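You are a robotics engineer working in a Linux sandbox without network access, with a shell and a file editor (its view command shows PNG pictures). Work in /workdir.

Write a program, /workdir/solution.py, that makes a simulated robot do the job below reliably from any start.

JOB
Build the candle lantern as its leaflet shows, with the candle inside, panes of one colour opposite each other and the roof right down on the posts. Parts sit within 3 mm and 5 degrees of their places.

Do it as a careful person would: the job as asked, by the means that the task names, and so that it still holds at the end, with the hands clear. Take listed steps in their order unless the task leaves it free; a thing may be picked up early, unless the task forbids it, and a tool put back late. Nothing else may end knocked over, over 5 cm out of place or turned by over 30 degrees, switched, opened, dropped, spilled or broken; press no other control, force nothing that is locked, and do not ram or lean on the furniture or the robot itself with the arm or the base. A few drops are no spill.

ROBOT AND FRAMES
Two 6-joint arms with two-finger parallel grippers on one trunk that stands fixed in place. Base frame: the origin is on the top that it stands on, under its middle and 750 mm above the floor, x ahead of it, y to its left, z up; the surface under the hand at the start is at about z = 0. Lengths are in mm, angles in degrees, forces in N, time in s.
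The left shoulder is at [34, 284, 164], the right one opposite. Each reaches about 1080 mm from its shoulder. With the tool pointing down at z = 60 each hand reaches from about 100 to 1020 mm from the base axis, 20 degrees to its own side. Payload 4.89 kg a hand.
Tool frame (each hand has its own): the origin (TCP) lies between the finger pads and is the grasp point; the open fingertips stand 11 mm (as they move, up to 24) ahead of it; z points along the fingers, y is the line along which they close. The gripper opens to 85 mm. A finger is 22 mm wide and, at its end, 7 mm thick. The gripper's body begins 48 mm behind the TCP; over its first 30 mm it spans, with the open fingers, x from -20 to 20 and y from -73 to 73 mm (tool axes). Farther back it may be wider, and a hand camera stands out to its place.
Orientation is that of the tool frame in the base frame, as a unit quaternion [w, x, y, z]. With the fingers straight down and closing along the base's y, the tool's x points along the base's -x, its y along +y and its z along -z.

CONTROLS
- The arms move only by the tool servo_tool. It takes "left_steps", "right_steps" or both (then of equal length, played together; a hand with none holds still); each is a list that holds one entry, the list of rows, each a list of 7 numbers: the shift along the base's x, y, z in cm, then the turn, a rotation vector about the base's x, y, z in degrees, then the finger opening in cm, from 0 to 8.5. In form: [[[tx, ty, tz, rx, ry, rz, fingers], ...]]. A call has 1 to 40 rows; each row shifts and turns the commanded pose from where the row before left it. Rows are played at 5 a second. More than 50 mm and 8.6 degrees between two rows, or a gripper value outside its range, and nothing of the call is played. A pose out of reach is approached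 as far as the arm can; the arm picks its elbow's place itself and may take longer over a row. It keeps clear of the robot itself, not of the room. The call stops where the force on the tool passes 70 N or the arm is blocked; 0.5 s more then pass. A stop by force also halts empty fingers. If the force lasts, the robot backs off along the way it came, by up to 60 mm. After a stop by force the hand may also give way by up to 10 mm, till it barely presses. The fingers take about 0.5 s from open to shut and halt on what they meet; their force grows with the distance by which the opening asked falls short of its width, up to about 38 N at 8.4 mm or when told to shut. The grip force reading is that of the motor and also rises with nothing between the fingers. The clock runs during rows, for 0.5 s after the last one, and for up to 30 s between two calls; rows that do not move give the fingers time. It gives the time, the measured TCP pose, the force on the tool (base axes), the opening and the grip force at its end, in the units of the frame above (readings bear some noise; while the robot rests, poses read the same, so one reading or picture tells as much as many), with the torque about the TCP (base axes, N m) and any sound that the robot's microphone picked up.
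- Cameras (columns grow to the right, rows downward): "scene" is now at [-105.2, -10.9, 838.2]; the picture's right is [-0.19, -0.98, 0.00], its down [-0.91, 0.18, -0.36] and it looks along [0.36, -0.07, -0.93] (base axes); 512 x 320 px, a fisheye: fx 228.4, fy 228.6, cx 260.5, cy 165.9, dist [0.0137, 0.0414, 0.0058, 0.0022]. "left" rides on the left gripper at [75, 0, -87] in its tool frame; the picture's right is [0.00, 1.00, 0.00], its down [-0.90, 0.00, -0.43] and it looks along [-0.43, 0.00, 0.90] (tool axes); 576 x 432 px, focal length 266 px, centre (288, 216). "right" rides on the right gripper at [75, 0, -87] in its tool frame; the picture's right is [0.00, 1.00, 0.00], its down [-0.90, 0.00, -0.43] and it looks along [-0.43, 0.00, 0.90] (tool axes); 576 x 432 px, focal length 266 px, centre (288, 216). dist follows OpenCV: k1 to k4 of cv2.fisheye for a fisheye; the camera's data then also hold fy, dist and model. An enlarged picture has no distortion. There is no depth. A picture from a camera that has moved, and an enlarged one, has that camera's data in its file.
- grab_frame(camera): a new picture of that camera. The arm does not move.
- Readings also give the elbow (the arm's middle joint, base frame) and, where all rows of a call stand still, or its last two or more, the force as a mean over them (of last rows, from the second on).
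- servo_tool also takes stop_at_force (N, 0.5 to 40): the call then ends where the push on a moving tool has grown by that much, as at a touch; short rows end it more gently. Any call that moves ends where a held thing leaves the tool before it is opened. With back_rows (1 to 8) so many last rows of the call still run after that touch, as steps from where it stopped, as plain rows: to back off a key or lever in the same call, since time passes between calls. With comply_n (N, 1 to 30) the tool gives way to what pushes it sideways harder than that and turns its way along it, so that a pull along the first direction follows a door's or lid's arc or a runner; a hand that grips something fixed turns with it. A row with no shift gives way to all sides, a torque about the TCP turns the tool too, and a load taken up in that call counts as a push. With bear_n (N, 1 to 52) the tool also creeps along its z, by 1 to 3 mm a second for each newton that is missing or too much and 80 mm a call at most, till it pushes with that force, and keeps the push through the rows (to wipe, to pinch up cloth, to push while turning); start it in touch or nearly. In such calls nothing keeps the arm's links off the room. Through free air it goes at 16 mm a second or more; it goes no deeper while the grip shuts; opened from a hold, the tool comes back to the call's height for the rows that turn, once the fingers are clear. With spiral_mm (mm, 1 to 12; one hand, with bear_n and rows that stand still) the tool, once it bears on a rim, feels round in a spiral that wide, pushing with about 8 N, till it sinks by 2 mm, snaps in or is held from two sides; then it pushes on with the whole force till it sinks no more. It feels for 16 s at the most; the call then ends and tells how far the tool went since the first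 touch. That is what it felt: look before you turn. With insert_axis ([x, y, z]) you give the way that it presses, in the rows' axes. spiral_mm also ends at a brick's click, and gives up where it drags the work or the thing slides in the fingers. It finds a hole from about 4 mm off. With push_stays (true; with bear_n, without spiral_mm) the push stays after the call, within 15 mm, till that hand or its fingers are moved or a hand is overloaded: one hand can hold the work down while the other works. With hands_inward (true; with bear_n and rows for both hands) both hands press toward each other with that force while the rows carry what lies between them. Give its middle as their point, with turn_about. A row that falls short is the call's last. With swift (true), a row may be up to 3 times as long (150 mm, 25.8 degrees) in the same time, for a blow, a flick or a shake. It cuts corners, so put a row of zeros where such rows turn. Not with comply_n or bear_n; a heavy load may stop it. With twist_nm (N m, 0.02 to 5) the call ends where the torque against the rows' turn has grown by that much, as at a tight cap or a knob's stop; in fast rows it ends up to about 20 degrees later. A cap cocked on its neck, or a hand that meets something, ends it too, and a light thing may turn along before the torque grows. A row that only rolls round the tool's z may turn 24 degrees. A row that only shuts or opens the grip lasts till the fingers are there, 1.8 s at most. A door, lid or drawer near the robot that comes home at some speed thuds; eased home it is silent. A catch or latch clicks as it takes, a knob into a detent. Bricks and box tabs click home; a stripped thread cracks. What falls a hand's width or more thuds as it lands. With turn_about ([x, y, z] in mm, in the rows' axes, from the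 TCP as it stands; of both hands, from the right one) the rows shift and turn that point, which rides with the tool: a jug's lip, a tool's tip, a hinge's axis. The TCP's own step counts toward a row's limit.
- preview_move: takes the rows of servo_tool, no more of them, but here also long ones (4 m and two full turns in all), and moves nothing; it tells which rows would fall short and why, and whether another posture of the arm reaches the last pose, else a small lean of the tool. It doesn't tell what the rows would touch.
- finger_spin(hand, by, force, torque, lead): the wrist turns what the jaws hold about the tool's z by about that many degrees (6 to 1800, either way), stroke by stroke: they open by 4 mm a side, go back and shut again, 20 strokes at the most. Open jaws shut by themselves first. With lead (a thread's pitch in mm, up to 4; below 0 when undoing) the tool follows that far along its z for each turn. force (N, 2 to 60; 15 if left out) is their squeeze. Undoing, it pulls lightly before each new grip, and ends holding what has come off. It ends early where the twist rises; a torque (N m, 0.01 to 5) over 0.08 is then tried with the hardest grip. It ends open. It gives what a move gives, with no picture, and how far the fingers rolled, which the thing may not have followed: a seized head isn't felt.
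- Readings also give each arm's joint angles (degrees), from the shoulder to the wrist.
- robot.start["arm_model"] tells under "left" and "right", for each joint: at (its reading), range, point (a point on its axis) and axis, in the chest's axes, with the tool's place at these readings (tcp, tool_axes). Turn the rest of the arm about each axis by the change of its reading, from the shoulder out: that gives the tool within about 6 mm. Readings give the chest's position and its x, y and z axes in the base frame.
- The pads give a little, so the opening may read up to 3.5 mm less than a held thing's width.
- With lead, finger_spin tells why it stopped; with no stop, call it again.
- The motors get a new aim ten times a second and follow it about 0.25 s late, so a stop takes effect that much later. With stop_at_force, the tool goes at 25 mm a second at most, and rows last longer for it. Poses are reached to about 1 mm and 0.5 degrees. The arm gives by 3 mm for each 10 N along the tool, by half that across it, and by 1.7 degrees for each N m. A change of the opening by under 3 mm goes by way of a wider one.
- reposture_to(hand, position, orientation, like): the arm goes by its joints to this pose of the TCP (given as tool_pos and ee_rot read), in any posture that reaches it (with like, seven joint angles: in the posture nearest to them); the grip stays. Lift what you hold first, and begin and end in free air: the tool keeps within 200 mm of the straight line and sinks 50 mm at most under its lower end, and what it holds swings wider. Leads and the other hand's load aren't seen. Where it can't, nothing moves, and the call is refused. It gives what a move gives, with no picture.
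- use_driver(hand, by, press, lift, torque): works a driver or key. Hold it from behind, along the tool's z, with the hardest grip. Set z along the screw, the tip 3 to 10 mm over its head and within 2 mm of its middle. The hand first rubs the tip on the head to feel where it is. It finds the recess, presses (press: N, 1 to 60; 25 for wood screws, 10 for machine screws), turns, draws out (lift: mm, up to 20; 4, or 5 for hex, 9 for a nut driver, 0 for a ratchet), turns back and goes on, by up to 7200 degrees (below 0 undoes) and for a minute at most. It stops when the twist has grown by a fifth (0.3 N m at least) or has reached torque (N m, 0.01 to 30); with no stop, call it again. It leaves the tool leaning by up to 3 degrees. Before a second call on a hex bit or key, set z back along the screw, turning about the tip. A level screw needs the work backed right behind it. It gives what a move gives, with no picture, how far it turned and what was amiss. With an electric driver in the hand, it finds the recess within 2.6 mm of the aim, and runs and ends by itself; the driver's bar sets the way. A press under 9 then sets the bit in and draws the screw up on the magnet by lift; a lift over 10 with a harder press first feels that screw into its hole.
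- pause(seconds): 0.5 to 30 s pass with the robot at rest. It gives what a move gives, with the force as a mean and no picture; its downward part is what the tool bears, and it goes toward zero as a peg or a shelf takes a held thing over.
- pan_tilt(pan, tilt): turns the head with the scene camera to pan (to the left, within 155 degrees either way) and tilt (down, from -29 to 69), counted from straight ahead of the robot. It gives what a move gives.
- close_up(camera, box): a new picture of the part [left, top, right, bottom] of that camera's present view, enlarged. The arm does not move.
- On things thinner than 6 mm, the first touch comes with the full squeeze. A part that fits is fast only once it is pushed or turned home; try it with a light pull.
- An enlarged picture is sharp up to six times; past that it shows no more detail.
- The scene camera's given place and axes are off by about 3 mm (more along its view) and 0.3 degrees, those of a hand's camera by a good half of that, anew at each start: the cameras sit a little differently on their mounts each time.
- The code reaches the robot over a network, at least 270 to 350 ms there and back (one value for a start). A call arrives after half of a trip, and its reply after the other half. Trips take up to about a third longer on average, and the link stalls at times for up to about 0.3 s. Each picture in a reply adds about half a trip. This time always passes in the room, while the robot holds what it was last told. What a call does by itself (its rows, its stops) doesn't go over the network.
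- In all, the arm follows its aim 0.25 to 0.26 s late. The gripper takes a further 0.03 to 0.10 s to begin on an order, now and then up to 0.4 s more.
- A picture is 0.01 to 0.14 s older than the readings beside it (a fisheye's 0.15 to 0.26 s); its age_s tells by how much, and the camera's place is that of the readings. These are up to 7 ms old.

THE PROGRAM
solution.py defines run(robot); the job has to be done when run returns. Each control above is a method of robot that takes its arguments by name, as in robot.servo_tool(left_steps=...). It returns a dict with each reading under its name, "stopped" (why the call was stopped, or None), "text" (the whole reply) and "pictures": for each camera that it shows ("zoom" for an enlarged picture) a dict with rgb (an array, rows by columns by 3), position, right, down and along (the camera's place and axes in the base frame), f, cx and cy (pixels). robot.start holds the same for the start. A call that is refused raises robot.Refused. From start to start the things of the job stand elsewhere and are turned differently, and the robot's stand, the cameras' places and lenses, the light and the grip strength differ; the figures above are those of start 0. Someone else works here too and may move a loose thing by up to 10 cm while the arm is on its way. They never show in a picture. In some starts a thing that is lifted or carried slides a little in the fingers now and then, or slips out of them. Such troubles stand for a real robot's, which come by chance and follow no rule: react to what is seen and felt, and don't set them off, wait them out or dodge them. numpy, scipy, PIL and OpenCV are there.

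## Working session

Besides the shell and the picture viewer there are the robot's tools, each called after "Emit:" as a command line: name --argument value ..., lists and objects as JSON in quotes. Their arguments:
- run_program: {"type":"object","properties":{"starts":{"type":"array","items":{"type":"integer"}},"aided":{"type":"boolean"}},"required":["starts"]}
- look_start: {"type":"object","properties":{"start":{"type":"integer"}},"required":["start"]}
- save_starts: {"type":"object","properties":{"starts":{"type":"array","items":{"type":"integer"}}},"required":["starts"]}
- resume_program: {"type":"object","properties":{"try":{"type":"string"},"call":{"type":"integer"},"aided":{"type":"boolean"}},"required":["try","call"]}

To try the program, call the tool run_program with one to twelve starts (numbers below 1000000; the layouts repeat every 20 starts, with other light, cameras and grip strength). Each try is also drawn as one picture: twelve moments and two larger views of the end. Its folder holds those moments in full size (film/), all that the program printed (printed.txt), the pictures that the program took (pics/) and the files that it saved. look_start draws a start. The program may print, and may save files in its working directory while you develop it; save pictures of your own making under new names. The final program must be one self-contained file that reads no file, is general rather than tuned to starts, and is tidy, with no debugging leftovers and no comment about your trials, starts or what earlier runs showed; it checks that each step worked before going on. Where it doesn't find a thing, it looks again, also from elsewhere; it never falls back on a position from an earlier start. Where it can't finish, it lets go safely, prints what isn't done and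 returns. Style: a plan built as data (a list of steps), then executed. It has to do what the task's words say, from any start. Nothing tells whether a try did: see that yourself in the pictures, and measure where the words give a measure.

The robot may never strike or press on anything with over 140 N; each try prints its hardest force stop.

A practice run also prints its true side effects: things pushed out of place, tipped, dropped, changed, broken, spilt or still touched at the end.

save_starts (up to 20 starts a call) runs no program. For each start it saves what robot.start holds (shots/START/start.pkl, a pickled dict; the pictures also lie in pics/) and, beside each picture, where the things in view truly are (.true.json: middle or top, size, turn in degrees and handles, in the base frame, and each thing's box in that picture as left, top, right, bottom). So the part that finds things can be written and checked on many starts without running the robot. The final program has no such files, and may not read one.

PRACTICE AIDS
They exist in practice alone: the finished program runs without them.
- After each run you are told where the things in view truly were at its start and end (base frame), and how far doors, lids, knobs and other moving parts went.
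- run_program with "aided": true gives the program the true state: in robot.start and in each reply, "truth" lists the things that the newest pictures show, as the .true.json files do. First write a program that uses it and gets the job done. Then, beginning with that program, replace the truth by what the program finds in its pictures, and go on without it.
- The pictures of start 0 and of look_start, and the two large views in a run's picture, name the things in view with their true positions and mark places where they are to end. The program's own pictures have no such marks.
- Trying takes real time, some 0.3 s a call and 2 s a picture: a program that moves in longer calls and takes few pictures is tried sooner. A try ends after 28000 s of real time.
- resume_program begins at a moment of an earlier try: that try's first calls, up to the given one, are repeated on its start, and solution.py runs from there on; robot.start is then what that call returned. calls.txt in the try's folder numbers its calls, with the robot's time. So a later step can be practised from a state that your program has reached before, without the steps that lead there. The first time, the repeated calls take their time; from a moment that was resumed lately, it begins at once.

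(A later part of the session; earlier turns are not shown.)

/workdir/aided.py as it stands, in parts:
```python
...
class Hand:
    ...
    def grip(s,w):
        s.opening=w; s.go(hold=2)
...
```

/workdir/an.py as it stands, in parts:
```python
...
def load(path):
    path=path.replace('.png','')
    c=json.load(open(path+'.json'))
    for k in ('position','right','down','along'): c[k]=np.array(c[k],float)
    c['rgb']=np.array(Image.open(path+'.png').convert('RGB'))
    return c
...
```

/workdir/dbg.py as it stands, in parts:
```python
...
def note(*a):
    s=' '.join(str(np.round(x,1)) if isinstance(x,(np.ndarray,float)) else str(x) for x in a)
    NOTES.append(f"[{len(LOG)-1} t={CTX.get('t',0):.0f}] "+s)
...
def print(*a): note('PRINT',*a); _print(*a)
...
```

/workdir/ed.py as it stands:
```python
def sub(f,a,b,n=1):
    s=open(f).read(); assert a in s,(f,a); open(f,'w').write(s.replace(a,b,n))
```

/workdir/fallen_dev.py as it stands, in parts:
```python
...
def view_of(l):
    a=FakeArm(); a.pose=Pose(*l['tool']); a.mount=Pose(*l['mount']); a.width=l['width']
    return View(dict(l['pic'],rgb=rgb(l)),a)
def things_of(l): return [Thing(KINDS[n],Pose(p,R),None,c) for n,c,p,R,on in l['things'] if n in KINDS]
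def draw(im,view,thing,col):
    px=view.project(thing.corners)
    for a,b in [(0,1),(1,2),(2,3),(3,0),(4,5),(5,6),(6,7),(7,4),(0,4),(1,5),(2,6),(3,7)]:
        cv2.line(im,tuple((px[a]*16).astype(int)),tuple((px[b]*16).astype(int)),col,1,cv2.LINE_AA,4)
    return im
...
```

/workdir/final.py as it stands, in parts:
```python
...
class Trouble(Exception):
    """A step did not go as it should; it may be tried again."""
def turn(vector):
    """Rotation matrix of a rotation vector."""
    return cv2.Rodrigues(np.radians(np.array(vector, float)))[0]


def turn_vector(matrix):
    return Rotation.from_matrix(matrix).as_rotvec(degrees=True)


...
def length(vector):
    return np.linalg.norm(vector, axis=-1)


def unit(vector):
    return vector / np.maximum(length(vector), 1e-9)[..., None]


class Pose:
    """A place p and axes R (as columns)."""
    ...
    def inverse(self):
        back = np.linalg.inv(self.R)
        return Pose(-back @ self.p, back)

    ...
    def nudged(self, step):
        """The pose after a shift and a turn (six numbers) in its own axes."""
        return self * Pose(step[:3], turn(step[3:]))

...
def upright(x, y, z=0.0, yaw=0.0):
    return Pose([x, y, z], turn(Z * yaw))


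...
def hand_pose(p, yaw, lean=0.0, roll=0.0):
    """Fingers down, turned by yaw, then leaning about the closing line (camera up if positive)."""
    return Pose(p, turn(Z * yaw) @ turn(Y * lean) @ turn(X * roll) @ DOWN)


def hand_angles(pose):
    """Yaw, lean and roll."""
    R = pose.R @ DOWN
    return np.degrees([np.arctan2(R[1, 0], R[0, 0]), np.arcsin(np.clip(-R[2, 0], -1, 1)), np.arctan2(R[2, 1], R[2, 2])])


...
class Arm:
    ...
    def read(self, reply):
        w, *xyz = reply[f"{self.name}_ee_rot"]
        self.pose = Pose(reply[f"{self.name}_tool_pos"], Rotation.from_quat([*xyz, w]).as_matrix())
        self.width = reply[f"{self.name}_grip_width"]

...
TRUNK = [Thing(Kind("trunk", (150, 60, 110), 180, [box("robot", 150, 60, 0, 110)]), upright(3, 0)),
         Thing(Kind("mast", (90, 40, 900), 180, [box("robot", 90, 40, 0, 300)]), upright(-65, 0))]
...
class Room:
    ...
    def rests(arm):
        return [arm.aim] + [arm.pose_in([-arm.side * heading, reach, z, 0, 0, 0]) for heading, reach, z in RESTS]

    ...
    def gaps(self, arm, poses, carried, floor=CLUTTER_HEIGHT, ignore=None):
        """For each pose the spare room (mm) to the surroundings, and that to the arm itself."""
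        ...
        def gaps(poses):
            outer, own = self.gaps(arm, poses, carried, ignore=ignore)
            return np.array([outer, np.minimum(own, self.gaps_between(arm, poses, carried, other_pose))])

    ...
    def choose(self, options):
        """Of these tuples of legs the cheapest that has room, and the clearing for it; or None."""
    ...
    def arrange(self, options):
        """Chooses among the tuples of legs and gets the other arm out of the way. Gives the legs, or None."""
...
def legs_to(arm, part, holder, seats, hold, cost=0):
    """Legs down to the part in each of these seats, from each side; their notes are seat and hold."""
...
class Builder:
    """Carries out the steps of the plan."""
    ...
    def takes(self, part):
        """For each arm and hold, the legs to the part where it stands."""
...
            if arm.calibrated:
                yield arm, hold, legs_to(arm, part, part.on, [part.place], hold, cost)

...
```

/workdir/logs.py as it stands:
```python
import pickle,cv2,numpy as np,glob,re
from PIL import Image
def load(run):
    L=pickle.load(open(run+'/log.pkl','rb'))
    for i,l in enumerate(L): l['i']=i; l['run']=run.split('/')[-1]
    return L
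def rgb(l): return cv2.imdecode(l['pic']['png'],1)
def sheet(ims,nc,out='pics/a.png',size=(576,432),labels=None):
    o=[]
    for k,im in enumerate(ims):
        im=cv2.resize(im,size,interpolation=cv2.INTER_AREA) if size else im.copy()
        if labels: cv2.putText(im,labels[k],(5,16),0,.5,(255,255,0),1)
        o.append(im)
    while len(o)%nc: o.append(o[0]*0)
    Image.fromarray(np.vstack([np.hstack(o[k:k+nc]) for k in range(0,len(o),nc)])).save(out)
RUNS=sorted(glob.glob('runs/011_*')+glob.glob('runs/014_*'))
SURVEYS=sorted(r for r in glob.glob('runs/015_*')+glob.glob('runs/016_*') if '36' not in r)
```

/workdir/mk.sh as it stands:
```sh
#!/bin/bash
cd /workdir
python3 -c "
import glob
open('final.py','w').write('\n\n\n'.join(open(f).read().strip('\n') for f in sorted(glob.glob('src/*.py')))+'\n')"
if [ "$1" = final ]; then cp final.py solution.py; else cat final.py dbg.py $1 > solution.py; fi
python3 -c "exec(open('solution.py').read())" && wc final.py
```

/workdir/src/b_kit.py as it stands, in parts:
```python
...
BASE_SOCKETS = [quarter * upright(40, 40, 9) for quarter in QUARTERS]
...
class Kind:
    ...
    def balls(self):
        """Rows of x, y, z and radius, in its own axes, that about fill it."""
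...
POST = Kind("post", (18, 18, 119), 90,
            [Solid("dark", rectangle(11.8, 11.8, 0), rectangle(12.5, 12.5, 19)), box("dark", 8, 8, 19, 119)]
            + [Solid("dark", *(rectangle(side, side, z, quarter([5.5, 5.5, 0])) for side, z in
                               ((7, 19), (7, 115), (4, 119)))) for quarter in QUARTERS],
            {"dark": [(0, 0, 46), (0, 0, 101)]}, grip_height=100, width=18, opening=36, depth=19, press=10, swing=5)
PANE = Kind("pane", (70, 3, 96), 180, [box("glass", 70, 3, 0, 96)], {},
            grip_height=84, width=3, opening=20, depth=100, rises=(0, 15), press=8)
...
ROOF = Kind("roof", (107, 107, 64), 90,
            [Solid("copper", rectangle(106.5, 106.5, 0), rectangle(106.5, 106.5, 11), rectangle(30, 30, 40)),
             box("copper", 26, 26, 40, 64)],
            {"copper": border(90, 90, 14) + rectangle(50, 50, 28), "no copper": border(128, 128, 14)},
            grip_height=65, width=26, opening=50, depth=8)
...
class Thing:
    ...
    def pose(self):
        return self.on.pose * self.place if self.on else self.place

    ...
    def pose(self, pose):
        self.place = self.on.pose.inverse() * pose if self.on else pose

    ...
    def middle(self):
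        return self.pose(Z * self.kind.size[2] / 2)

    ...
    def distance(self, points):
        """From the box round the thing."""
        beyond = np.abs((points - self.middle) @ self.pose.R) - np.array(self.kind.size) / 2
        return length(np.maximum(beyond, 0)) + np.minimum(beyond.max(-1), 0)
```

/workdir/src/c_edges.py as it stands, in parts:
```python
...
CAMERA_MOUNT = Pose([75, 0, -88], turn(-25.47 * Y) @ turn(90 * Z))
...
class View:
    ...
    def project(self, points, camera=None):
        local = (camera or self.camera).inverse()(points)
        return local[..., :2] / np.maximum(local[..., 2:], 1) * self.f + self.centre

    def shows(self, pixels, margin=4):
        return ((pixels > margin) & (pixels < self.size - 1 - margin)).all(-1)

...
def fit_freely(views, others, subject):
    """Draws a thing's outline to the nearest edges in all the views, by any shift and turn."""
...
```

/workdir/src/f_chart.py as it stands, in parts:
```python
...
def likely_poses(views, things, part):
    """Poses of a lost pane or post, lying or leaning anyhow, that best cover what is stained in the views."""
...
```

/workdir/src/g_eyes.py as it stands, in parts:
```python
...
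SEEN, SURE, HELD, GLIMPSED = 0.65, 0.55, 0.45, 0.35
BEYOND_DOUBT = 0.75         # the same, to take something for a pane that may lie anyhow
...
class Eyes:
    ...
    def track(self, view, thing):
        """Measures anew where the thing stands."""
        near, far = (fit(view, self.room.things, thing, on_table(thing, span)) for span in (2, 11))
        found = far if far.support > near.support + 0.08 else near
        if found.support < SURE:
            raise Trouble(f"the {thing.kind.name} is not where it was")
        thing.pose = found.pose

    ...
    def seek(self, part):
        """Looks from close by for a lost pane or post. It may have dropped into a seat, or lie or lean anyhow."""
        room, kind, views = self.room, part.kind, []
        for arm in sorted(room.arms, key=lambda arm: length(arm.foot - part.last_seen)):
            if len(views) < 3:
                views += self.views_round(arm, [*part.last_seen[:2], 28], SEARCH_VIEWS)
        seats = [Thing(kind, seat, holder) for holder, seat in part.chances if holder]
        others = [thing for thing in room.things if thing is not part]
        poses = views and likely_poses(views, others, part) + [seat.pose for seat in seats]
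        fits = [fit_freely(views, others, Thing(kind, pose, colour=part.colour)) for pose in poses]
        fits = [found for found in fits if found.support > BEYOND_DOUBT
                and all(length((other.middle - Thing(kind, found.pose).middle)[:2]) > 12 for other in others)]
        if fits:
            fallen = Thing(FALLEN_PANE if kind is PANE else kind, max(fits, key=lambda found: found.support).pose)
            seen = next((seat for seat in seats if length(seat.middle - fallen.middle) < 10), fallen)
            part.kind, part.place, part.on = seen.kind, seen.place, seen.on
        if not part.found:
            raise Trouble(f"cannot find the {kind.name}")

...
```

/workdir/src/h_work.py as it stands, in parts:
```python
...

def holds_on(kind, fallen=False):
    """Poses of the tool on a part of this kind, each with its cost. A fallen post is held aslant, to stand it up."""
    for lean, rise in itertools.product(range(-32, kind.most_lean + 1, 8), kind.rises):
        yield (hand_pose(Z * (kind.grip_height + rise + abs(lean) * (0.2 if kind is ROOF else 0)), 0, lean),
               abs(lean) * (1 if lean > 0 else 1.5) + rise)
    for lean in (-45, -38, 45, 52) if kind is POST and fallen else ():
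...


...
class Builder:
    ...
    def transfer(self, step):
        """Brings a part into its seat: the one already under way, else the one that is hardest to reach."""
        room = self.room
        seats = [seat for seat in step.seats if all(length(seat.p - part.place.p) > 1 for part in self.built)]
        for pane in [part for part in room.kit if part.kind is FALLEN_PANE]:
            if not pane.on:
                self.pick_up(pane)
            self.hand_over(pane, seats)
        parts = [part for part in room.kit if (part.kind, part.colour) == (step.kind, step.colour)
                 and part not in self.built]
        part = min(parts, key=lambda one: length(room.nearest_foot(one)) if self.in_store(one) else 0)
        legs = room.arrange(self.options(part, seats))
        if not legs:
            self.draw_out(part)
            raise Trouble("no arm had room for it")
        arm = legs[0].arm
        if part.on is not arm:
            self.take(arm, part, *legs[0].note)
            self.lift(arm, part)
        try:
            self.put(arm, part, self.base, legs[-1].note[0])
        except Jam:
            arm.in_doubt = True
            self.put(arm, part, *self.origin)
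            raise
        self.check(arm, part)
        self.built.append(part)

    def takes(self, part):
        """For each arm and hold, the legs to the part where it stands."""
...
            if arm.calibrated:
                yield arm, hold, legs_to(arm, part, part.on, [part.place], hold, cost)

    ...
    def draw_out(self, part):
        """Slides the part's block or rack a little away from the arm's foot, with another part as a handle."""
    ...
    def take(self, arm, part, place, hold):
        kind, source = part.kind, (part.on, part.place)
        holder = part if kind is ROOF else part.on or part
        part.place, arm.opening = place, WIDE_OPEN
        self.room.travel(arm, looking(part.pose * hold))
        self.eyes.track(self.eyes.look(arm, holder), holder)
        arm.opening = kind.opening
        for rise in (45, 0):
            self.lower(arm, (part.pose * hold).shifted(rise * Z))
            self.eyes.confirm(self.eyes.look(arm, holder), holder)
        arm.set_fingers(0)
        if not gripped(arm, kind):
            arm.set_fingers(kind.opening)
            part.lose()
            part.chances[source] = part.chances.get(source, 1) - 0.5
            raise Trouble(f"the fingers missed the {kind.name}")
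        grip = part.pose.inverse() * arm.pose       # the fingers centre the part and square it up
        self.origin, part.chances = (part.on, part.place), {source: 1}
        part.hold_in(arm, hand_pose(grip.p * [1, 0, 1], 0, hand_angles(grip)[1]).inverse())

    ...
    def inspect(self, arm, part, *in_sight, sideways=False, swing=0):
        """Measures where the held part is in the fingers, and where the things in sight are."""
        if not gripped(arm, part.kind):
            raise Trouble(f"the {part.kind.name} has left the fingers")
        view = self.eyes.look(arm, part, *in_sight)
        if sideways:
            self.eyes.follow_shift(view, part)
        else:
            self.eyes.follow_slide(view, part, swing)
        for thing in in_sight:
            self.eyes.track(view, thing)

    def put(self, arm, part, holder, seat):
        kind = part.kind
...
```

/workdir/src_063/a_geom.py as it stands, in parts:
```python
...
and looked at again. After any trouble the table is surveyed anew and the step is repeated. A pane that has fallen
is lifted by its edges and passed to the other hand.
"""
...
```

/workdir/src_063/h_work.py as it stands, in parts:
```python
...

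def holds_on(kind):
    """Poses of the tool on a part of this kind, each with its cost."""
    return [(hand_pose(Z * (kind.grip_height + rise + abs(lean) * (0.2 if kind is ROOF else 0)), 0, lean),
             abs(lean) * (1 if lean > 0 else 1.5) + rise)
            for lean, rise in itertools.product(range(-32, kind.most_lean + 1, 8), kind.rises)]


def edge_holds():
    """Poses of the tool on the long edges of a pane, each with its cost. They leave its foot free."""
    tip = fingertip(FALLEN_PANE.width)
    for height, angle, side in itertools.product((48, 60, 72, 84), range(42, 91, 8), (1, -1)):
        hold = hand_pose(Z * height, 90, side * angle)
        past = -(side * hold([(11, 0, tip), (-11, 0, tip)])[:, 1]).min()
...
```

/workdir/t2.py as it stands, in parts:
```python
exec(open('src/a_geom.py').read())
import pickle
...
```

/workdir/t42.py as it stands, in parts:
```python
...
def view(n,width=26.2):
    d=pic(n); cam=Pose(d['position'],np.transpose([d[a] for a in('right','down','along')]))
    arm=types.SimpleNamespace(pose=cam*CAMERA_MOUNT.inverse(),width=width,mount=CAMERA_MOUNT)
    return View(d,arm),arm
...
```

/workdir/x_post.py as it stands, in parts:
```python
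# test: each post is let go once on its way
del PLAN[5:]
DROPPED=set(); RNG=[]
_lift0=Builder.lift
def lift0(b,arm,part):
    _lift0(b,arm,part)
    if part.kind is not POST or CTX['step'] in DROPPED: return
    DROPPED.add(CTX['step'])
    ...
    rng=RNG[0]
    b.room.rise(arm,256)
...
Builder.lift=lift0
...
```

```bash
cd /workdir; grep -h -A1 " seek\|JAM" runs/064_start364/notes.txt | cut -c1-130 | head -12; cat > t85.py <<'E'
exec(open('fallen_dev.py').read())
import collections
from multiprocessing import Pool
class R:
    start=pickle.load(open(sorted(glob.glob('shots/*/start.pkl'))[0],'rb'))
    class Refused(Exception): pass
    @staticmethod
    def preview_move(**k): return {'text':'every row is in reach'}
def builder(run):
    L=load(run); l=[l for l in L if l['tag']=='seek'][-4:]
    b=Builder(R); room=b.room; T=things_of(l[-1])
    room.sides=[float(x) for x in re.search(r'survey \[([^\]]*)\]',open(run+'/notes.txt').read())[1].split()]
    room.kit=T; b.base=room.base=T[0]
    for t,e in zip(T,l[-1]['things']):
        if e[4]: p=t.pose; t.on=next(o for o in T if o.kind.name==e[4]); t.pose=p
    b.built=[t for t in T if t.on is b.base]
    near=(Pose(*l[0]['tool'])*CAMERA_MOUNT)(unit(np.array([0,-.12,1]))*290)
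    views=[view_of(x) for x in l]; part=Thing(POST,last_seen=near)
    fits=[fit_freely(views,T,Thing(POST,p)) for p in likely_poses(views,T,part)]
    part.place=max((f for f in fits if all(length((o.middle-Thing(POST,f.pose).middle)[:2])>12 for o in T)),key=lambda f:f.support).pose; room.kit.append(part)
    for a in room.arms: a.calibrated=True; a.aim=a.pose=room.rests(a)[1]
    seats=[s for s in BASE_SOCKETS if all(length(s.p-p.place.p)>1 for p in b.built)]
    return b,part,seats,draw(rgb(l[0]),views[0],part,(0,255,0))
def one(run):
    b,part,seats,im=builder(run); room=b.room; out=[f"{run} {part.middle.round()} axis {part.pose.R[:,2].round(2)}"]
    for arm,hold,legs in b.takes(part):
        for leg in legs:
            g=room.gaps(arm,leg.poses,leg.carried,2,part)
            puts=[room.gaps(arm,q.poses,q.carried,2,part).min() for q in legs_to(arm,part,b.base,seats,hold)]
            out.append(f"  {arm.name} hold {hand_angles(hold)[1]:.0f} {hand_angles(leg.poses[0]).round()} outer {g[0].round()} own {g[1].round()} puts ok {sum(p>=0 for p in puts)}/{len(puts)}")
    return '\n'.join(out),im
if __name__=='__main__':
  with Pool(4) as p: O=p.map(one,sorted(glob.glob(sys.argv[1])))
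  for s,_ in O: print(s)
  sheet([i for _,i in O],2)
E
OMP_NUM_THREADS=1 python3 t85.py 'runs/064*'
```

```text
[26 t=190]  seek post None [317.2 -39.4  10.4] 90 err [ 0.2 -0.4  1.4] yaw 18.6 tilt 90
[26 t=200] TAKE post left [361.2   0.5] [ 45. -38.  -4.] h 100.0
--
[32 t=251]  JAM post [ 0.5 -0.7 17.1] [ 0.2  0.6 -0.4]
[33 t=257]  slide post lean 52 true [-0.3 -0.2  1. ] tilt 0 fit [-0.5  0.3] 1.0 used [-0. -0.] w 18.0
--
[46 t=353]  seek post None [303.   21.3  10.4] 90 err [ 0.  -0.7  1.4] yaw -0.7 tilt 90
[46 t=364] TAKE post left [356.8  46.7] [ 27. -45.  -3.] h 100.0
--
[64 t=496]  seek post None [381.5 -20.4  60.9] 0 err [ 0.5 -0.4  0.9] yaw -1.3 tilt 0
[64 t=496] TAKE post right [381.9 -20.4] [47. -0. -0.] h 100.0
--
runs/064_start350 [322.  67.  11.] axis [ 0.99 -0.11 -0.01]
  left hold -45 [-10.  45.  -4.] outer [  31.   26.  -91. -133.] own [147. 151. 153. 153.] puts ok 5/12
  left hold -38 [-11.  52.  -5.] outer [  11.    2. -114. -156.] own [142. 147. 153. 153.] puts ok 6/12
  right hold -45 [-10.  45.  -4.] outer [  22.   22.  -91. -133.] own [176. 176. 176. 176.] puts ok 5/12
  right hold -38 [-11.  52.  -5.] outer [  -1.   -1. -114. -156.] own [177. 177. 177. 177.] puts ok 4/12
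runs/064_start352 [277. 106.   9.] axis [-0.56 -0.83 -0.01]
  left hold -45 [-120.   45.    6.] outer [72. 72. 42. -0.] own [15. 15. 15. 15.] puts ok 11/12
  left hold -38 [-118.   52.    7.] outer [ 68.  68.  26. -16.] own [7. 7. 7. 7.] puts ok 12/12
  left hold 45 [ 60. -45.  -6.] outer [72. 72. 42. -0.] own [99. 99. 99. 99.] puts ok 10/12
  left hold 52 [ 59. -38.  -5.] outer [80. 80. 41. -1.] own [106. 106. 106. 106.] puts ok 9/12
  right hold -45 [-120.   45.    6.] outer [-100. -100. -100. -100.] own [-100. -100. -100. -100.] puts ok 6/12
  right hold -38 [-118.   52.    7.] outer [-100. -100. -100. -100.] own [-100. -100. -100. -100.] puts ok 7/12
  right hold 45 [ 60. -45.  -6.] outer [ 25.  46. -29. -71.] own [114. 114. 114. 114.] puts ok 10/12
  right hold 52 [ 59. -38.  -5.] outer [ 20.  46.   1. -41.] own [114. 114. 114. 114.] puts ok 6/12
runs/064_start358 [319. 109.  11.] axis [-0.92 -0.38 -0.01]
  left hold 45 [ 22. -45.   0.] outer [ 79.  64. -22. -36.] own [63. 63. 63. 63.] puts ok 5/6
  left hold 52 [ 22. -38.   0.] outer [ 96.  64.  -7. -36.] own [76. 76. 76. 76.] puts ok 4/6
  right hold 45 [ 22. -45.   0.] outer [ 46.  46. -22. -56.] own [86. 86. 86. 86.] puts ok 4/6
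  right hold 52 [ 22. -38.   0.] outer [ 46.  46.  -7. -36.] own [95. 95. 95. 95.] puts ok 4/6
runs/064_start364 [475.  79.   9.] axis [ 0.77  0.64 -0.01]
  left hold -45 [39. 45. -0.] outer [ -71.  -71.  -89. -131.] own [184. 184. 184. 184.] puts ok 2/3
  left hold -38 [39. 52. -0.] outer [ -87.  -87. -115. -157.] own [184. 184. 184. 184.] puts ok 3/3
  right hold -45 [39. 45. -0.] outer [-100. -100. -104. -128.] own [-100. -100.  103.  108.] puts ok 1/3
  right hold -38 [39. 52. -0.] outer [-100. -100. -100. -100.] own [-100. -100. -100. -100.] puts ok 3/3
```

View /workdir/pics/a.png

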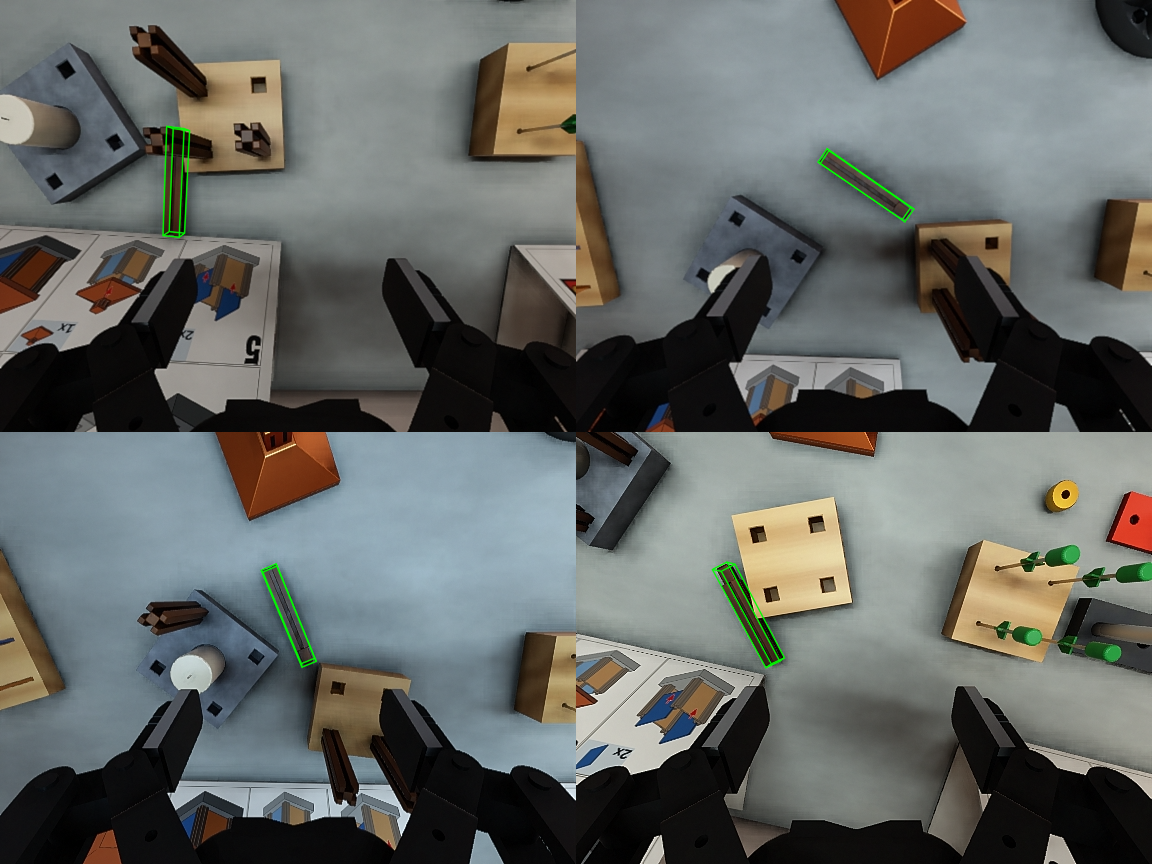

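```bash
cd /workdir; python3 - <<'E'
from ed import sub
f='src/h_work.py'
sub(f,'''def holds_on(kind, fallen=False):
    """Poses of the tool on a part of this kind, each with its cost. A fallen post is held aslant, to stand it up."""
    for lean, rise in itertools.product(range(-32, kind.most_lean + 1, 8), kind.rises):
        yield (hand_pose(Z * (kind.grip_height + rise + abs(lean) * (0.2 if kind is ROOF else 0)), 0, lean),
               abs(lean) * (1 if lean > 0 else 1.5) + rise)
    for lean in (-45, -38, 45, 52) if kind is POST and fallen else ():
        yield hand_pose([17.5 * np.sign(lean), 0, kind.grip_height], 0, lean), 60
''','''def holds_on(kind):
    """Poses of the tool on a part of this kind, each with its cost."""
    return [(hand_pose(Z * (kind.grip_height + rise + abs(lean) * (0.2 if kind is ROOF else 0)), 0, lean),
             abs(lean) * (1 if lean > 0 else 1.5) + rise)
            for lean, rise in itertools.product(range(-32, kind.most_lean + 1, 8), kind.rises)]


def lying_holds(leans=(45, 52), heights=(POST.grip_height,)):
    """The same for a post that lies on the table. With the fingers aslant to it, they can stand it up."""
    return [(hand_pose([19 * side, 0, height], 0, side * lean), 60 + 0.3 * abs(height - 60))
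            for lean, height, side in itertools.product(leans, heights, (1, -1))]
''')
sub(f,'''        for arm, (hold, cost) in itertools.product(self.room.arms, holds_on(part.kind, not part.on)):
''','''        holds = holds_on(part.kind) + (lying_holds() if part.kind is POST and not part.on else [])
        for arm, (hold, cost) in itertools.product(self.room.arms, holds):
''')
sub(f,'''            self.draw_out(part)
            raise Trouble("no arm had room for it")
''','''            (self.lay_aside if part.kind is POST and not part.on else self.draw_out)(part)
            raise Trouble("no arm had room for it")
''')
sub(f,'''    @staticmethod
    def lower(arm, goal):''','''    def lay_aside(self, post):
        """Lays a fallen post down between the other things, where a hand has room to stand it up."""
        loose = [thing for thing in self.room.things + TRUNK[:1] if not thing.on and thing is not post]
        spots = [upright(*(a.pose.p + b.pose.p)[:2] / 2, POST.width / 2, yaw) * Pose(-60 * X, turn(90 * Y))
                 for a, b in itertools.combinations(loose, 2) for yaw in range(0, 360, 45)]
        spots = [spot for spot in spots if all(one.distance(spot(POST.balls()[:, :3])).min() > 20 for one in loose)]
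        options = []
        for arm in self.room.arms:
            again = [[leg for hold, _ in lying_holds() for leg in legs_to(arm, post, None, [spot], hold)]
                     for spot in spots]
            for hold, cost in lying_holds((90, 110), (35, 60, 85)):
                first = legs_to(arm, post, None, [post.place], hold, cost)
                for spot, last in zip(spots, again):
                    options += itertools.product(first, legs_to(arm, post, None, [spot], hold), last)
        legs = self.room.arrange(options)
        if legs:
            self.take(legs[0].arm, post, *legs[0].note)
            self.put(legs[0].arm, post, None, legs[1].note[0])

    @staticmethod
    def lower(arm, goal):''')
sub(f,'''        grip = part.pose.inverse() * arm.pose       # the fingers centre the part and square it up
''','''        miss = (part.pose * hold).inverse() * arm.pose      # the fingers centre the part and square it up
''')
sub(f,"hand_pose(grip.p * [1, 0, 1], 0, hand_angles(grip)[1]).inverse())","hold.nudged([*miss.p * [1, 0, 1], *turn_vector(miss.R) * Y]).inverse())")
E
./mk.sh x_post.py; cat > t86.py <<'E'
exec(open('t85.py').read().split('def one(')[0])
def one(run):
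    b,part,seats,im=builder(run); room=b.room; out=[run]
    room.arrange=lambda o:(out.append(len(o)),(room.choose(o) or [None])[0])[1]
    t=time.time()
    out.append(bool(room.arrange(b.options(part,seats))))
    b.take=lambda arm,p,place,hold:out.append((arm.name,hand_angles(place*hold).round(),hold.p))
    b.put=lambda arm,p,h,s:out.append((s(60*Z).round(),s.R[:,2].round(1)))
    b.lay_aside(part); out.append(round(time.time()-t)); return out
with Pool(4) as p:
    for o in p.map(one,sorted(glob.glob(sys.argv[1]))): print(*o)
E
OMP_NUM_THREADS=1 python3 t86.py 'runs/064*'
```

```text
 1667 10583 86116 final.py
runs/064_start350 48 False 648 1
runs/064_start352 96 True 1584 ('right', array([56., -1., -4.]), array([19.,  0., 60.])) (array([ 348., -144.,    9.]), array([-0.7,  0.7,  0. ])) 2
runs/064_start358 24 False 720 ('left', array([23., 20.,  0.]), array([19.,  0., 60.])) (array([240., -74.,   9.]), array([-0.7, -0.7,  0. ])) 3
runs/064_start364 12 False 576 ('left', array([39.,  0., -0.]), array([-19.,   0.,  85.])) (array([298.,   0.,   9.]), array([0.7, 0.7, 0. ])) 1
```

Emit:
run_program --starts '[352,358,364,367]' --aided true

```text
start 352: the program ran to its end; ended at 463 s after 299 calls; force stops 0; side effects: none; picture: runs/065_start352/film.png
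truly, at the start (base frame, mm): lantern base middle [369.0, -26.0, 14.0], turned -123.0 degrees; lantern post middle [403.0, 194.0, 69.0], turned -87.0 degrees; lantern post middle [399.0, 253.0, 69.0], turned -87.0 degrees; lantern post middle [340.0, 250.0, 69.0], turned -87.0 degrees; lantern post middle [343.0, 190.0, 69.0], turned -87.0 degrees; lantern pane middle [256.0, -265.0, 56.0], turned -86.0 degrees; lantern pane middle [303.0, -261.0, 56.0], turned -86.0 degrees; lantern pane middle [399.0, -254.0, 56.0], turned -86.0 degrees; lantern pane middle [351.0, -258.0, 56.0], turned -86.0 degrees; lantern candle middle [122.0, -96.0, 28.0], turned -124.0 degrees; lantern roof middle [87.0, 136.0, 32.0], turned 121.0 degrees; post block middle [371.0, 222.0, 14.0], turned -87.0 degrees; wick rod middle [369.0, 416.0, 71.0], turned 90.0 degrees; wick rod middle [313.0, 418.0, 71.0], turned 90.0 degrees; lantern leaflet middle [597.0, -59.0, 133.0], turned -92.0 degrees; wick rod middle [367.0, 472.0, 71.0], turned 90.0 degrees
truly, at the end (base frame, mm): lantern base middle [369.0, -26.0, 14.0], turned -123.0 degrees; lantern post middle [403.0, 194.0, 69.0], turned -87.0 degrees; lantern post middle [400.0, 253.0, 69.0], turned -87.0 degrees; lantern post middle [228.0, 54.0, 9.0], turned -180.0 degrees; lantern post middle [343.0, 190.0, 69.0], turned -87.0 degrees; lantern pane middle [256.0, -265.0, 56.0], turned -86.0 degrees; lantern pane middle [303.0, -261.0, 56.0], turned -86.0 degrees; lantern pane middle [399.0, -254.0, 56.0], turned -86.0 degrees; lantern pane middle [351.0, -258.0, 56.0], turned -86.0 degrees; lantern candle middle [369.0, -26.0, 51.0], turned -127.0 degrees; lantern roof middle [87.0, 136.0, 32.0], turned 121.0 degrees;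 wick rod middle [369.0, 416.0, 71.0], turned 90.0 degrees; wick rod middle [313.0, 418.0, 71.0], turned 90.0 degrees; wick rod middle [367.0, 472.0, 71.0], turned 90.0 degrees; wick rod middle [311.0, 472.0, 71.0], turned 90.0 degrees; post block middle [371.0, 222.0, 14.0], turned -87.0 degrees
candle into the round recess: the candle has moved
post 1 into a corner socket: DROP
post 1 into a corner socket: no arm had room for it
post 1 into a corner socket: the base is not where it was
post 1 into a corner socket: the base is not where it was
Giving up, as it failed 4 times. Not done: post 1 into a corner socket; post 2 into a corner socket; post 3 into a corner socket; post 4 into a corner socket

start 358: the program ran to its end; ended at 871 s after 583 calls; force stops 0; side effects: none; picture: runs/065_start358/film.png
truly, at the start (base frame, mm): lantern base middle [370.0, 15.0, 14.0], turned -39.0 degrees; lantern post middle [462.0, 156.0, 69.0], turned -98.0 degrees; lantern post middle [470.0, 216.0, 69.0], turned -98.0 degrees; lantern post middle [411.0, 224.0, 69.0], turned -98.0 degrees; lantern post middle [402.0, 165.0, 69.0], turned -98.0 degrees; lantern pane middle [260.0, -264.0, 56.0], turned -74.0 degrees; lantern pane middle [306.0, -250.0, 56.0], turned -74.0 degrees; lantern pane middle [398.0, -223.0, 56.0], turned -74.0 degrees; lantern pane middle [352.0, -237.0, 56.0], turned -74.0 degrees; lantern candle middle [349.0, -121.0, 28.0], turned -49.0 degrees; lantern roof middle [144.0, 96.0, 32.0], turned 20.0 degrees; wick rod middle [419.0, 416.0, 71.0], turned 90.0 degrees; lantern leaflet middle [635.0, 55.0, 133.0], turned -91.0 degrees; post block middle [436.0, 190.0, 14.0], turned -98.0 degrees; wick rod middle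 [363.0, 418.0, 71.0], turned 90.0 degrees; wick rod middle [417.0, 472.0, 71.0], turned 90.0 degrees
truly, at the end (base frame, mm): lantern base middle [370.0, 15.0, 14.0], turned -39.0 degrees; lantern post middle [375.0, -41.0, 69.0], turned -39.0 degrees; lantern post middle [426.0, 21.0, 69.0], turned -129.0 degrees; lantern post middle [313.0, 9.0, 69.0], turned -39.0 degrees; lantern post middle [364.0, 71.0, 69.0], turned -129.0 degrees; lantern pane middle [260.0, -264.0, 56.0], turned -74.0 degrees; lantern pane middle [306.0, -250.0, 56.0], turned -74.0 degrees; lantern pane middle [398.0, -223.0, 56.0], turned -74.0 degrees; lantern pane middle [352.0, -237.0, 56.0], turned -74.0 degrees; lantern candle middle [370.0, 15.0, 51.0], turned -22.0 degrees; lantern roof middle [144.0, 96.0, 32.0], turned 20.0 degrees; wick rod middle [419.0, 416.0, 71.0], turned 90.0 degrees; wick rod middle [363.0, 418.0, 71.0], turned 90.0 degrees; wick rod middle [417.0, 472.0, 71.0], turned 90.0 degrees; wick rod middle [361.0, 472.0, 71.0], turned 90.0 degrees; post block middle [435.0, 191.0, 14.0], turned -97.0 degrees
post 1 into a corner socket: DROP
post 2 into a corner socket: DROP
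post 3 into a corner socket: DROP
post 4 into a corner socket: DROP
post 4 into a corner socket: no arm had room for it
The lantern is built.

start 364: the program ran to its end; ended at 533 s after 360 calls; force stops 0; side effects: none; picture: runs/065_start364/film.png
truly, at the start (base frame, mm): lantern base middle [366.0, -112.0, 14.0], turned -26.0 degrees; lantern post middle [445.0, 103.0, 69.0], turned -66.0 degrees; lantern post middle [420.0, 157.0, 69.0], turned -66.0 degrees; lantern post middle [365.0, 133.0, 69.0], turned -66.0 degrees; lantern post middle [390.0, 78.0, 69.0], turned -66.0 degrees; lantern pane middle [331.0, -300.0, 56.0], turned -96.0 degrees; lantern pane middle [379.0, -305.0, 56.0], turned -96.0 degrees; lantern pane middle [475.0, -315.0, 56.0], turned -96.0 degrees; lantern pane middle [427.0, -310.0, 56.0], turned -96.0 degrees; lantern candle middle [240.0, -192.0, 28.0], turned -146.0 degrees; lantern roof middle [231.0, 112.0, 32.0], turned -84.0 degrees; wick rod middle [419.0, 316.0, 71.0], turned 90.0 degrees; wick rod middle [363.0, 318.0, 71.0], turned 90.0 degrees; wick rod middle [417.0, 372.0, 71.0], turned 90.0 degrees; pane block middle [403.0, -308.0, 13.0], turned -96.0 degrees; post block middle [405.0, 118.0, 14.0], turned -66.0 degrees
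truly, at the end (base frame, mm): lantern base middle [366.0, -112.0, 14.0], turned -26.0 degrees; lantern post middle [444.0, 104.0, 69.0], turned -66.0 degrees; lantern post middle [289.0, 8.0, 9.0], turned 110.0 degrees; lantern post middle [348.0, -58.0, 69.0], turned 64.0 degrees; lantern post middle [390.0, 79.0, 69.0], turned -66.0 degrees; lantern pane middle [331.0, -300.0, 56.0], turned -96.0 degrees; lantern pane middle [379.0, -305.0, 56.0], turned -96.0 degrees; lantern pane middle [475.0, -315.0, 56.0], turned -96.0 degrees; lantern pane middle [427.0, -310.0, 56.0], turned -96.0 degrees; lantern candle middle [366.0, -112.0, 51.0], turned -136.0 degrees; lantern roof middle [231.0, 112.0, 32.0], turned -84.0 degrees; wick rod middle [419.0, 316.0, 71.0], turned 90.0 degrees; wick rod middle [417.0, 372.0, 71.0], turned 90.0 degrees; wick rod middle [363.0, 318.0, 71.0], turned 90.0 degrees; wick rod middle [361.0, 372.0, 71.0], turned 90.0 degrees; rod block middle [390.0, 345.0, 20.0], turned -90.0 degrees
post 1 into a corner socket: DROP
post 1 into a corner socket: no arm had room for it
post 2 into a corner socket: DROP
post 2 into a corner socket: cannot find the post
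post 2 into a corner socket: cannot find the post
post 2 into a corner socket: cannot find the post
Giving up, as it failed 4 times. Not done: post 2 into a corner socket; post 3 into a corner socket; post 4 into a corner socket

start 367: the program ran to its end; ended at 419 s after 274 calls; force stops 0; side effects: none; picture: runs/065_start367/film.png
truly, at the start (base frame, mm): lantern base middle [284.0, -32.0, 14.0], turned 49.0 degrees; lantern post middle [413.0, 101.0, 69.0], turned -112.0 degrees; lantern post middle [436.0, 156.0, 69.0], turned -112.0 degrees; lantern post middle [380.0, 179.0, 69.0], turned -112.0 degrees; lantern post middle [358.0, 123.0, 69.0], turned -112.0 degrees; lantern pane middle [288.0, -209.0, 56.0], turned -125.0 degrees; lantern pane middle [328.0, -237.0, 56.0], turned -125.0 degrees; lantern pane middle [407.0, -292.0, 56.0], turned -125.0 degrees; lantern pane middle [367.0, -264.0, 56.0], turned -125.0 degrees; lantern candle middle [160.0, -69.0, 28.0], turned -28.0 degrees; lantern roof middle [143.0, 151.0, 32.0], turned -58.0 degrees; lantern leaflet middle [585.0, -56.0, 133.0], turned -92.0 degrees; wick rod middle [369.0, 416.0, 71.0], turned 90.0 degrees; post block middle [397.0, 140.0, 14.0], turned -112.0 degrees; pane block middle [348.0, -251.0, 13.0], turned -125.0 degrees; wick rod middle [313.0, 418.0, 71.0], turned 90.0 degrees
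truly, at the end (base frame, mm): lantern base middle [284.0, -32.0, 14.0], turned 49.0 degrees; lantern post middle [412.0, 102.0, 69.0], turned -114.0 degrees; lantern post middle [436.0, 157.0, 69.0], turned -114.0 degrees; lantern post middle [271.0, 146.0, 9.0], turned -90.0 degrees; lantern post middle [358.0, 126.0, 69.0], turned -114.0 degrees; lantern pane middle [288.0, -209.0, 56.0], turned -125.0 degrees; lantern pane middle [328.0, -237.0, 56.0], turned -125.0 degrees; lantern pane middle [407.0, -292.0, 56.0], turned -125.0 degrees; lantern pane middle [367.0, -264.0, 56.0], turned -125.0 degrees; lantern candle middle [285.0, -32.0, 51.0], turned -50.0 degrees; lantern roof middle [143.0, 151.0, 32.0], turned -58.0 degrees; wick rod middle [369.0, 416.0, 71.0], turned 90.0 degrees; wick rod middle [313.0, 418.0, 71.0], turned 90.0 degrees; wick rod middle [367.0, 472.0, 71.0], turned 90.0 degrees; wick rod middle [311.0, 472.0, 71.0], turned 90.0 degrees; pane block middle [348.0, -251.0, 13.0], turned -125.0 degrees
post 1 into a corner socket: DROP
post 1 into a corner socket: no arm had room for it
post 1 into a corner socket: the base is not where it was
post 1 into a corner socket: the base is not where it was
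Giving up, as it failed 4 times. Not done: post 1 into a corner socket; post 2 into a corner socket; post 3 into a corner socket; post 4 into a corner socket
```

```bash
cd /workdir; for s in 352 367; do grep -B8 -m1 "not where" runs/065_start$s/notes.txt | cut -c1-150; done; grep -B3 -m1 "has moved" runs/065_start352/notes.txt | cut -c1-150; grep -h "track put" runs/06[45]_start3{58,64}/notes.txt | awk '{print $6,$7,$8}' | tr '\n' ';'; OMP_NUM_THREADS=1 python3 t84.py 'runs/065_start364' brown; python3 - <<'E'
exec(open('fallen_dev.py').read())
ims=[np.array(Image.open('pics/a.png'))[240:,:640]]
for s in (352,367):
    i=int(re.search(r'\[(\d+) t=\d+\] PRINT[^\n]*not where',open(f'runs/065_start{s}/notes.txt').read())[1])
    L=load(f'runs/065_start{s}'); ims.append(draw(rgb(L[i]),view_of(L[i]),things_of(L[i])[0],(0,255,0)))
L=load('runs/065_start352'); i=int(re.search(r'\[(\d+) t=\d+\] PRINT[^\n]*has moved',open(f'runs/065_start352/notes.txt').read())[1]); ims.append(rgb(L[i]))
sheet(ims,2,size=(480,360))
E
```

```text
[43 t=351]  seek post None [228.1  54.4  10.3] 90 err [ 0.1 -0.6  1.3] yaw -2.5 tilt 90
[43 t=351] TAKE post left [168.6  54.6] [-2. 45. -3.] h 100.0
[44 t=358]  track take post [0.81, 0.81] 227 moved 1.1 err [ 1.2 -0.9  1.3] yaw -2.5 tilt 90
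[45 t=368]  confirm post 0.7 0.4
[46 t=376]  confirm post 0.6 0.5
[47 t=380]  slideL post lean 45 true [0.3 0.2 1.9] tilt 90 fit [0.7 0.7] 1.0 used [-0. -0.] w 18.3
[48 t=388]  slide post lean -45 true [ 0.5 -0.4  1.6] tilt 0 fit [-0.   1.9] 1.0 used [-0.   1.9] w 18.3
[48 t=388]  track put base [0.0, 0.0] 0 moved 0.0 err [-0.5 -0.4  0. ] yaw -0.4 tilt 0
[48 t=388] PRINT post 1 into a corner socket: the base is not where it was
[38 t=298]  seek post None [270.  145.3  10.5] 90 err [-0.   0.3  1.5] yaw 4.9 tilt 90
[38 t=298] TAKE post left [268.9 204.8] [-85.  38.   6.] h 100.0
[39 t=309]  track take post [0.77, 0.77] 222 moved 1.0 err [0.5 0.4 1.5] yaw 4.7 tilt 90
[40 t=318]  confirm post 0.8 0.3
[41 t=325]  confirm post 0.8 0.1
[42 t=329]  slideL post lean 38 true [ 0.2 -0.5  1.1] tilt 90 fit [0.1 0.1] 1.0 used [ 0. -0.] w 18.2
[43 t=339]  slide post lean -52 true [-0.1 -0.3  1. ] tilt 0 fit [-0.4  1.3] 1.0 used [-1.   0.9] w 17.9
[43 t=339]  track put base [0.0, 0.0] 0 moved 0.0 err [0.3 0.4 0. ] yaw 0.3 tilt 0
[43 t=339] PRINT post 1 into a corner socket: the base is not where it was
[8 t=63] TAKE candle left [122.3 -96. ] [ 6. -0.  0.] h 38.0
[9 t=70]  track take andle [1.0, 1.0] 88 moved 0.9 err [-0.6  0.  -0.5] yaw 0.0 tilt 0
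[10 t=80]  confirm andle 0.0 0.4
[10 t=80] PRINT candle into the round recess: the candle has moved
[1.0, 1.0] 52;[0.9, 0.9] 80;[1.0, 1.0] 40;[0.59, 0.59] 51;[1.0, 1.0] 52;[0.86, 0.86] 81;[1.0, 1.0] 40;[0.6, 0.62] 53;[1.0, 1.0] 40;[0.59, 0.59] 51;[1.0, 1.0] 40;[0.6, 0.6] 50;[1.0, 1.0] 40;[0.63, 0.63] 52;[1.0, 1.0] 40;[0.6, 0.61] 51;[0.98, 0.98] 91;[0.96, 0.96] 168;[0.88, 0.88] 142;[0.97, 0.97] 238;[0.95, 0.95] 181;[0.92, 0.93] 216;[1.0, 1.0] 52;[0.76, 0.75] 79;[1.0, 1.0] 44;[0.96, 0.96] 68;[1.0, 1.0] 44;[0.91, 0.91] 69;[1.0, 1.0] 77;[0.96, 0.95] 184;[0.94, 0.94] 133;[0.92, 0.92] 259;[1.0, 1.0] 52;[0.99, 0.99] 77;[1.0, 1.0] 44;[1.0, 1.0] 63;065364 23 ghosts 0 n4 lead 4 sup 0.77 flip 0.63 err [-0.4  0.2  0.4] z 9.0 tilt 91/90 roll 6 t 1 4
065364 35 ghosts 0 n4 lead 2 sup 0.93 flip 0.68 err [-0.9  0.1  0.6] z 9.0 tilt 90/90 roll -1 t 2 3
065364 53 ghosts 0 n4 lead 4 sup 0.73 flip 0.58 err [-1.2  0.4  0.1] z 9.0 tilt 91/90 roll 3 t 2 3
```

View /workdir/pics/a.png

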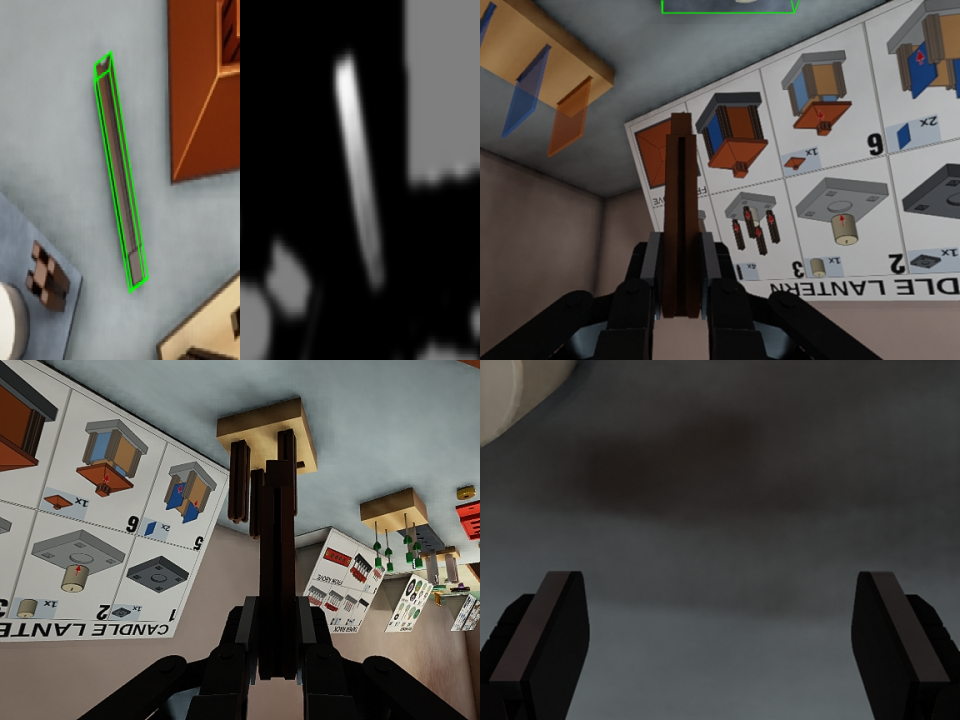

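```bash
cd /workdir; python3 - <<'E'
from ed import sub
sub('src/h_work.py','''        for thing in in_sight:
            self.eyes.track(view, thing)
''','''        for thing in in_sight:
            if view.shows(view.project(thing.middle)):
                self.eyes.track(view, thing)
''')
sub('src/g_eyes.py',"found.support > BEYOND_DOUBT\n","found.support > (BEYOND_DOUBT if kind is PANE else SEEN)\n")
sub('src/a_geom.py',"is lifted by its edges and passed to the other hand.","is lifted by its edges and passed to the other hand; a post is taken aslant and stood up.")
E
./mk.sh x_post.py; cat > t87.py <<'E'
exec(open('fallen_dev.py').read())
import collections
from multiprocessing import Pool
def one(run):
    try: L=load(run)
    except Exception: return []
    o=[]
    for l in L:
        if l['tag']=='put' and not l['step'].startswith('roof'):
            v=view_of(l); b=things_of(l)[0]
            if length((b.pose.p-l['tool'][0])[:2])<90: o.append((l['step'][:4],int(round(hand_angles(v.tool)[1]/8)*8),bool(v.shows(v.project(b.middle)))))
    return o
with Pool(4) as p: print(sorted(collections.Counter(sum(p.map(one,glob.glob('runs/04*')+glob.glob('runs/06[45]*')),[])).items()))
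E
python3 t87.py
```

```text
 1668 10599 86240 final.py
[(('ambe', 0, True), 14), (('ambe', 8, True), 2), (('blue', 0, True), 16), (('cand', 0, True), 22), (('cand', 8, True), 2), (('cand', 16, True), 2), (('post', -56, False), 1), (('post', -48, False), 3), (('post', -48, True), 1), (('post', -40, True), 1), (('post', 0, True), 180), (('post', 40, True), 1), (('post', 48, True), 18), (('post', 56, True), 1)]
```

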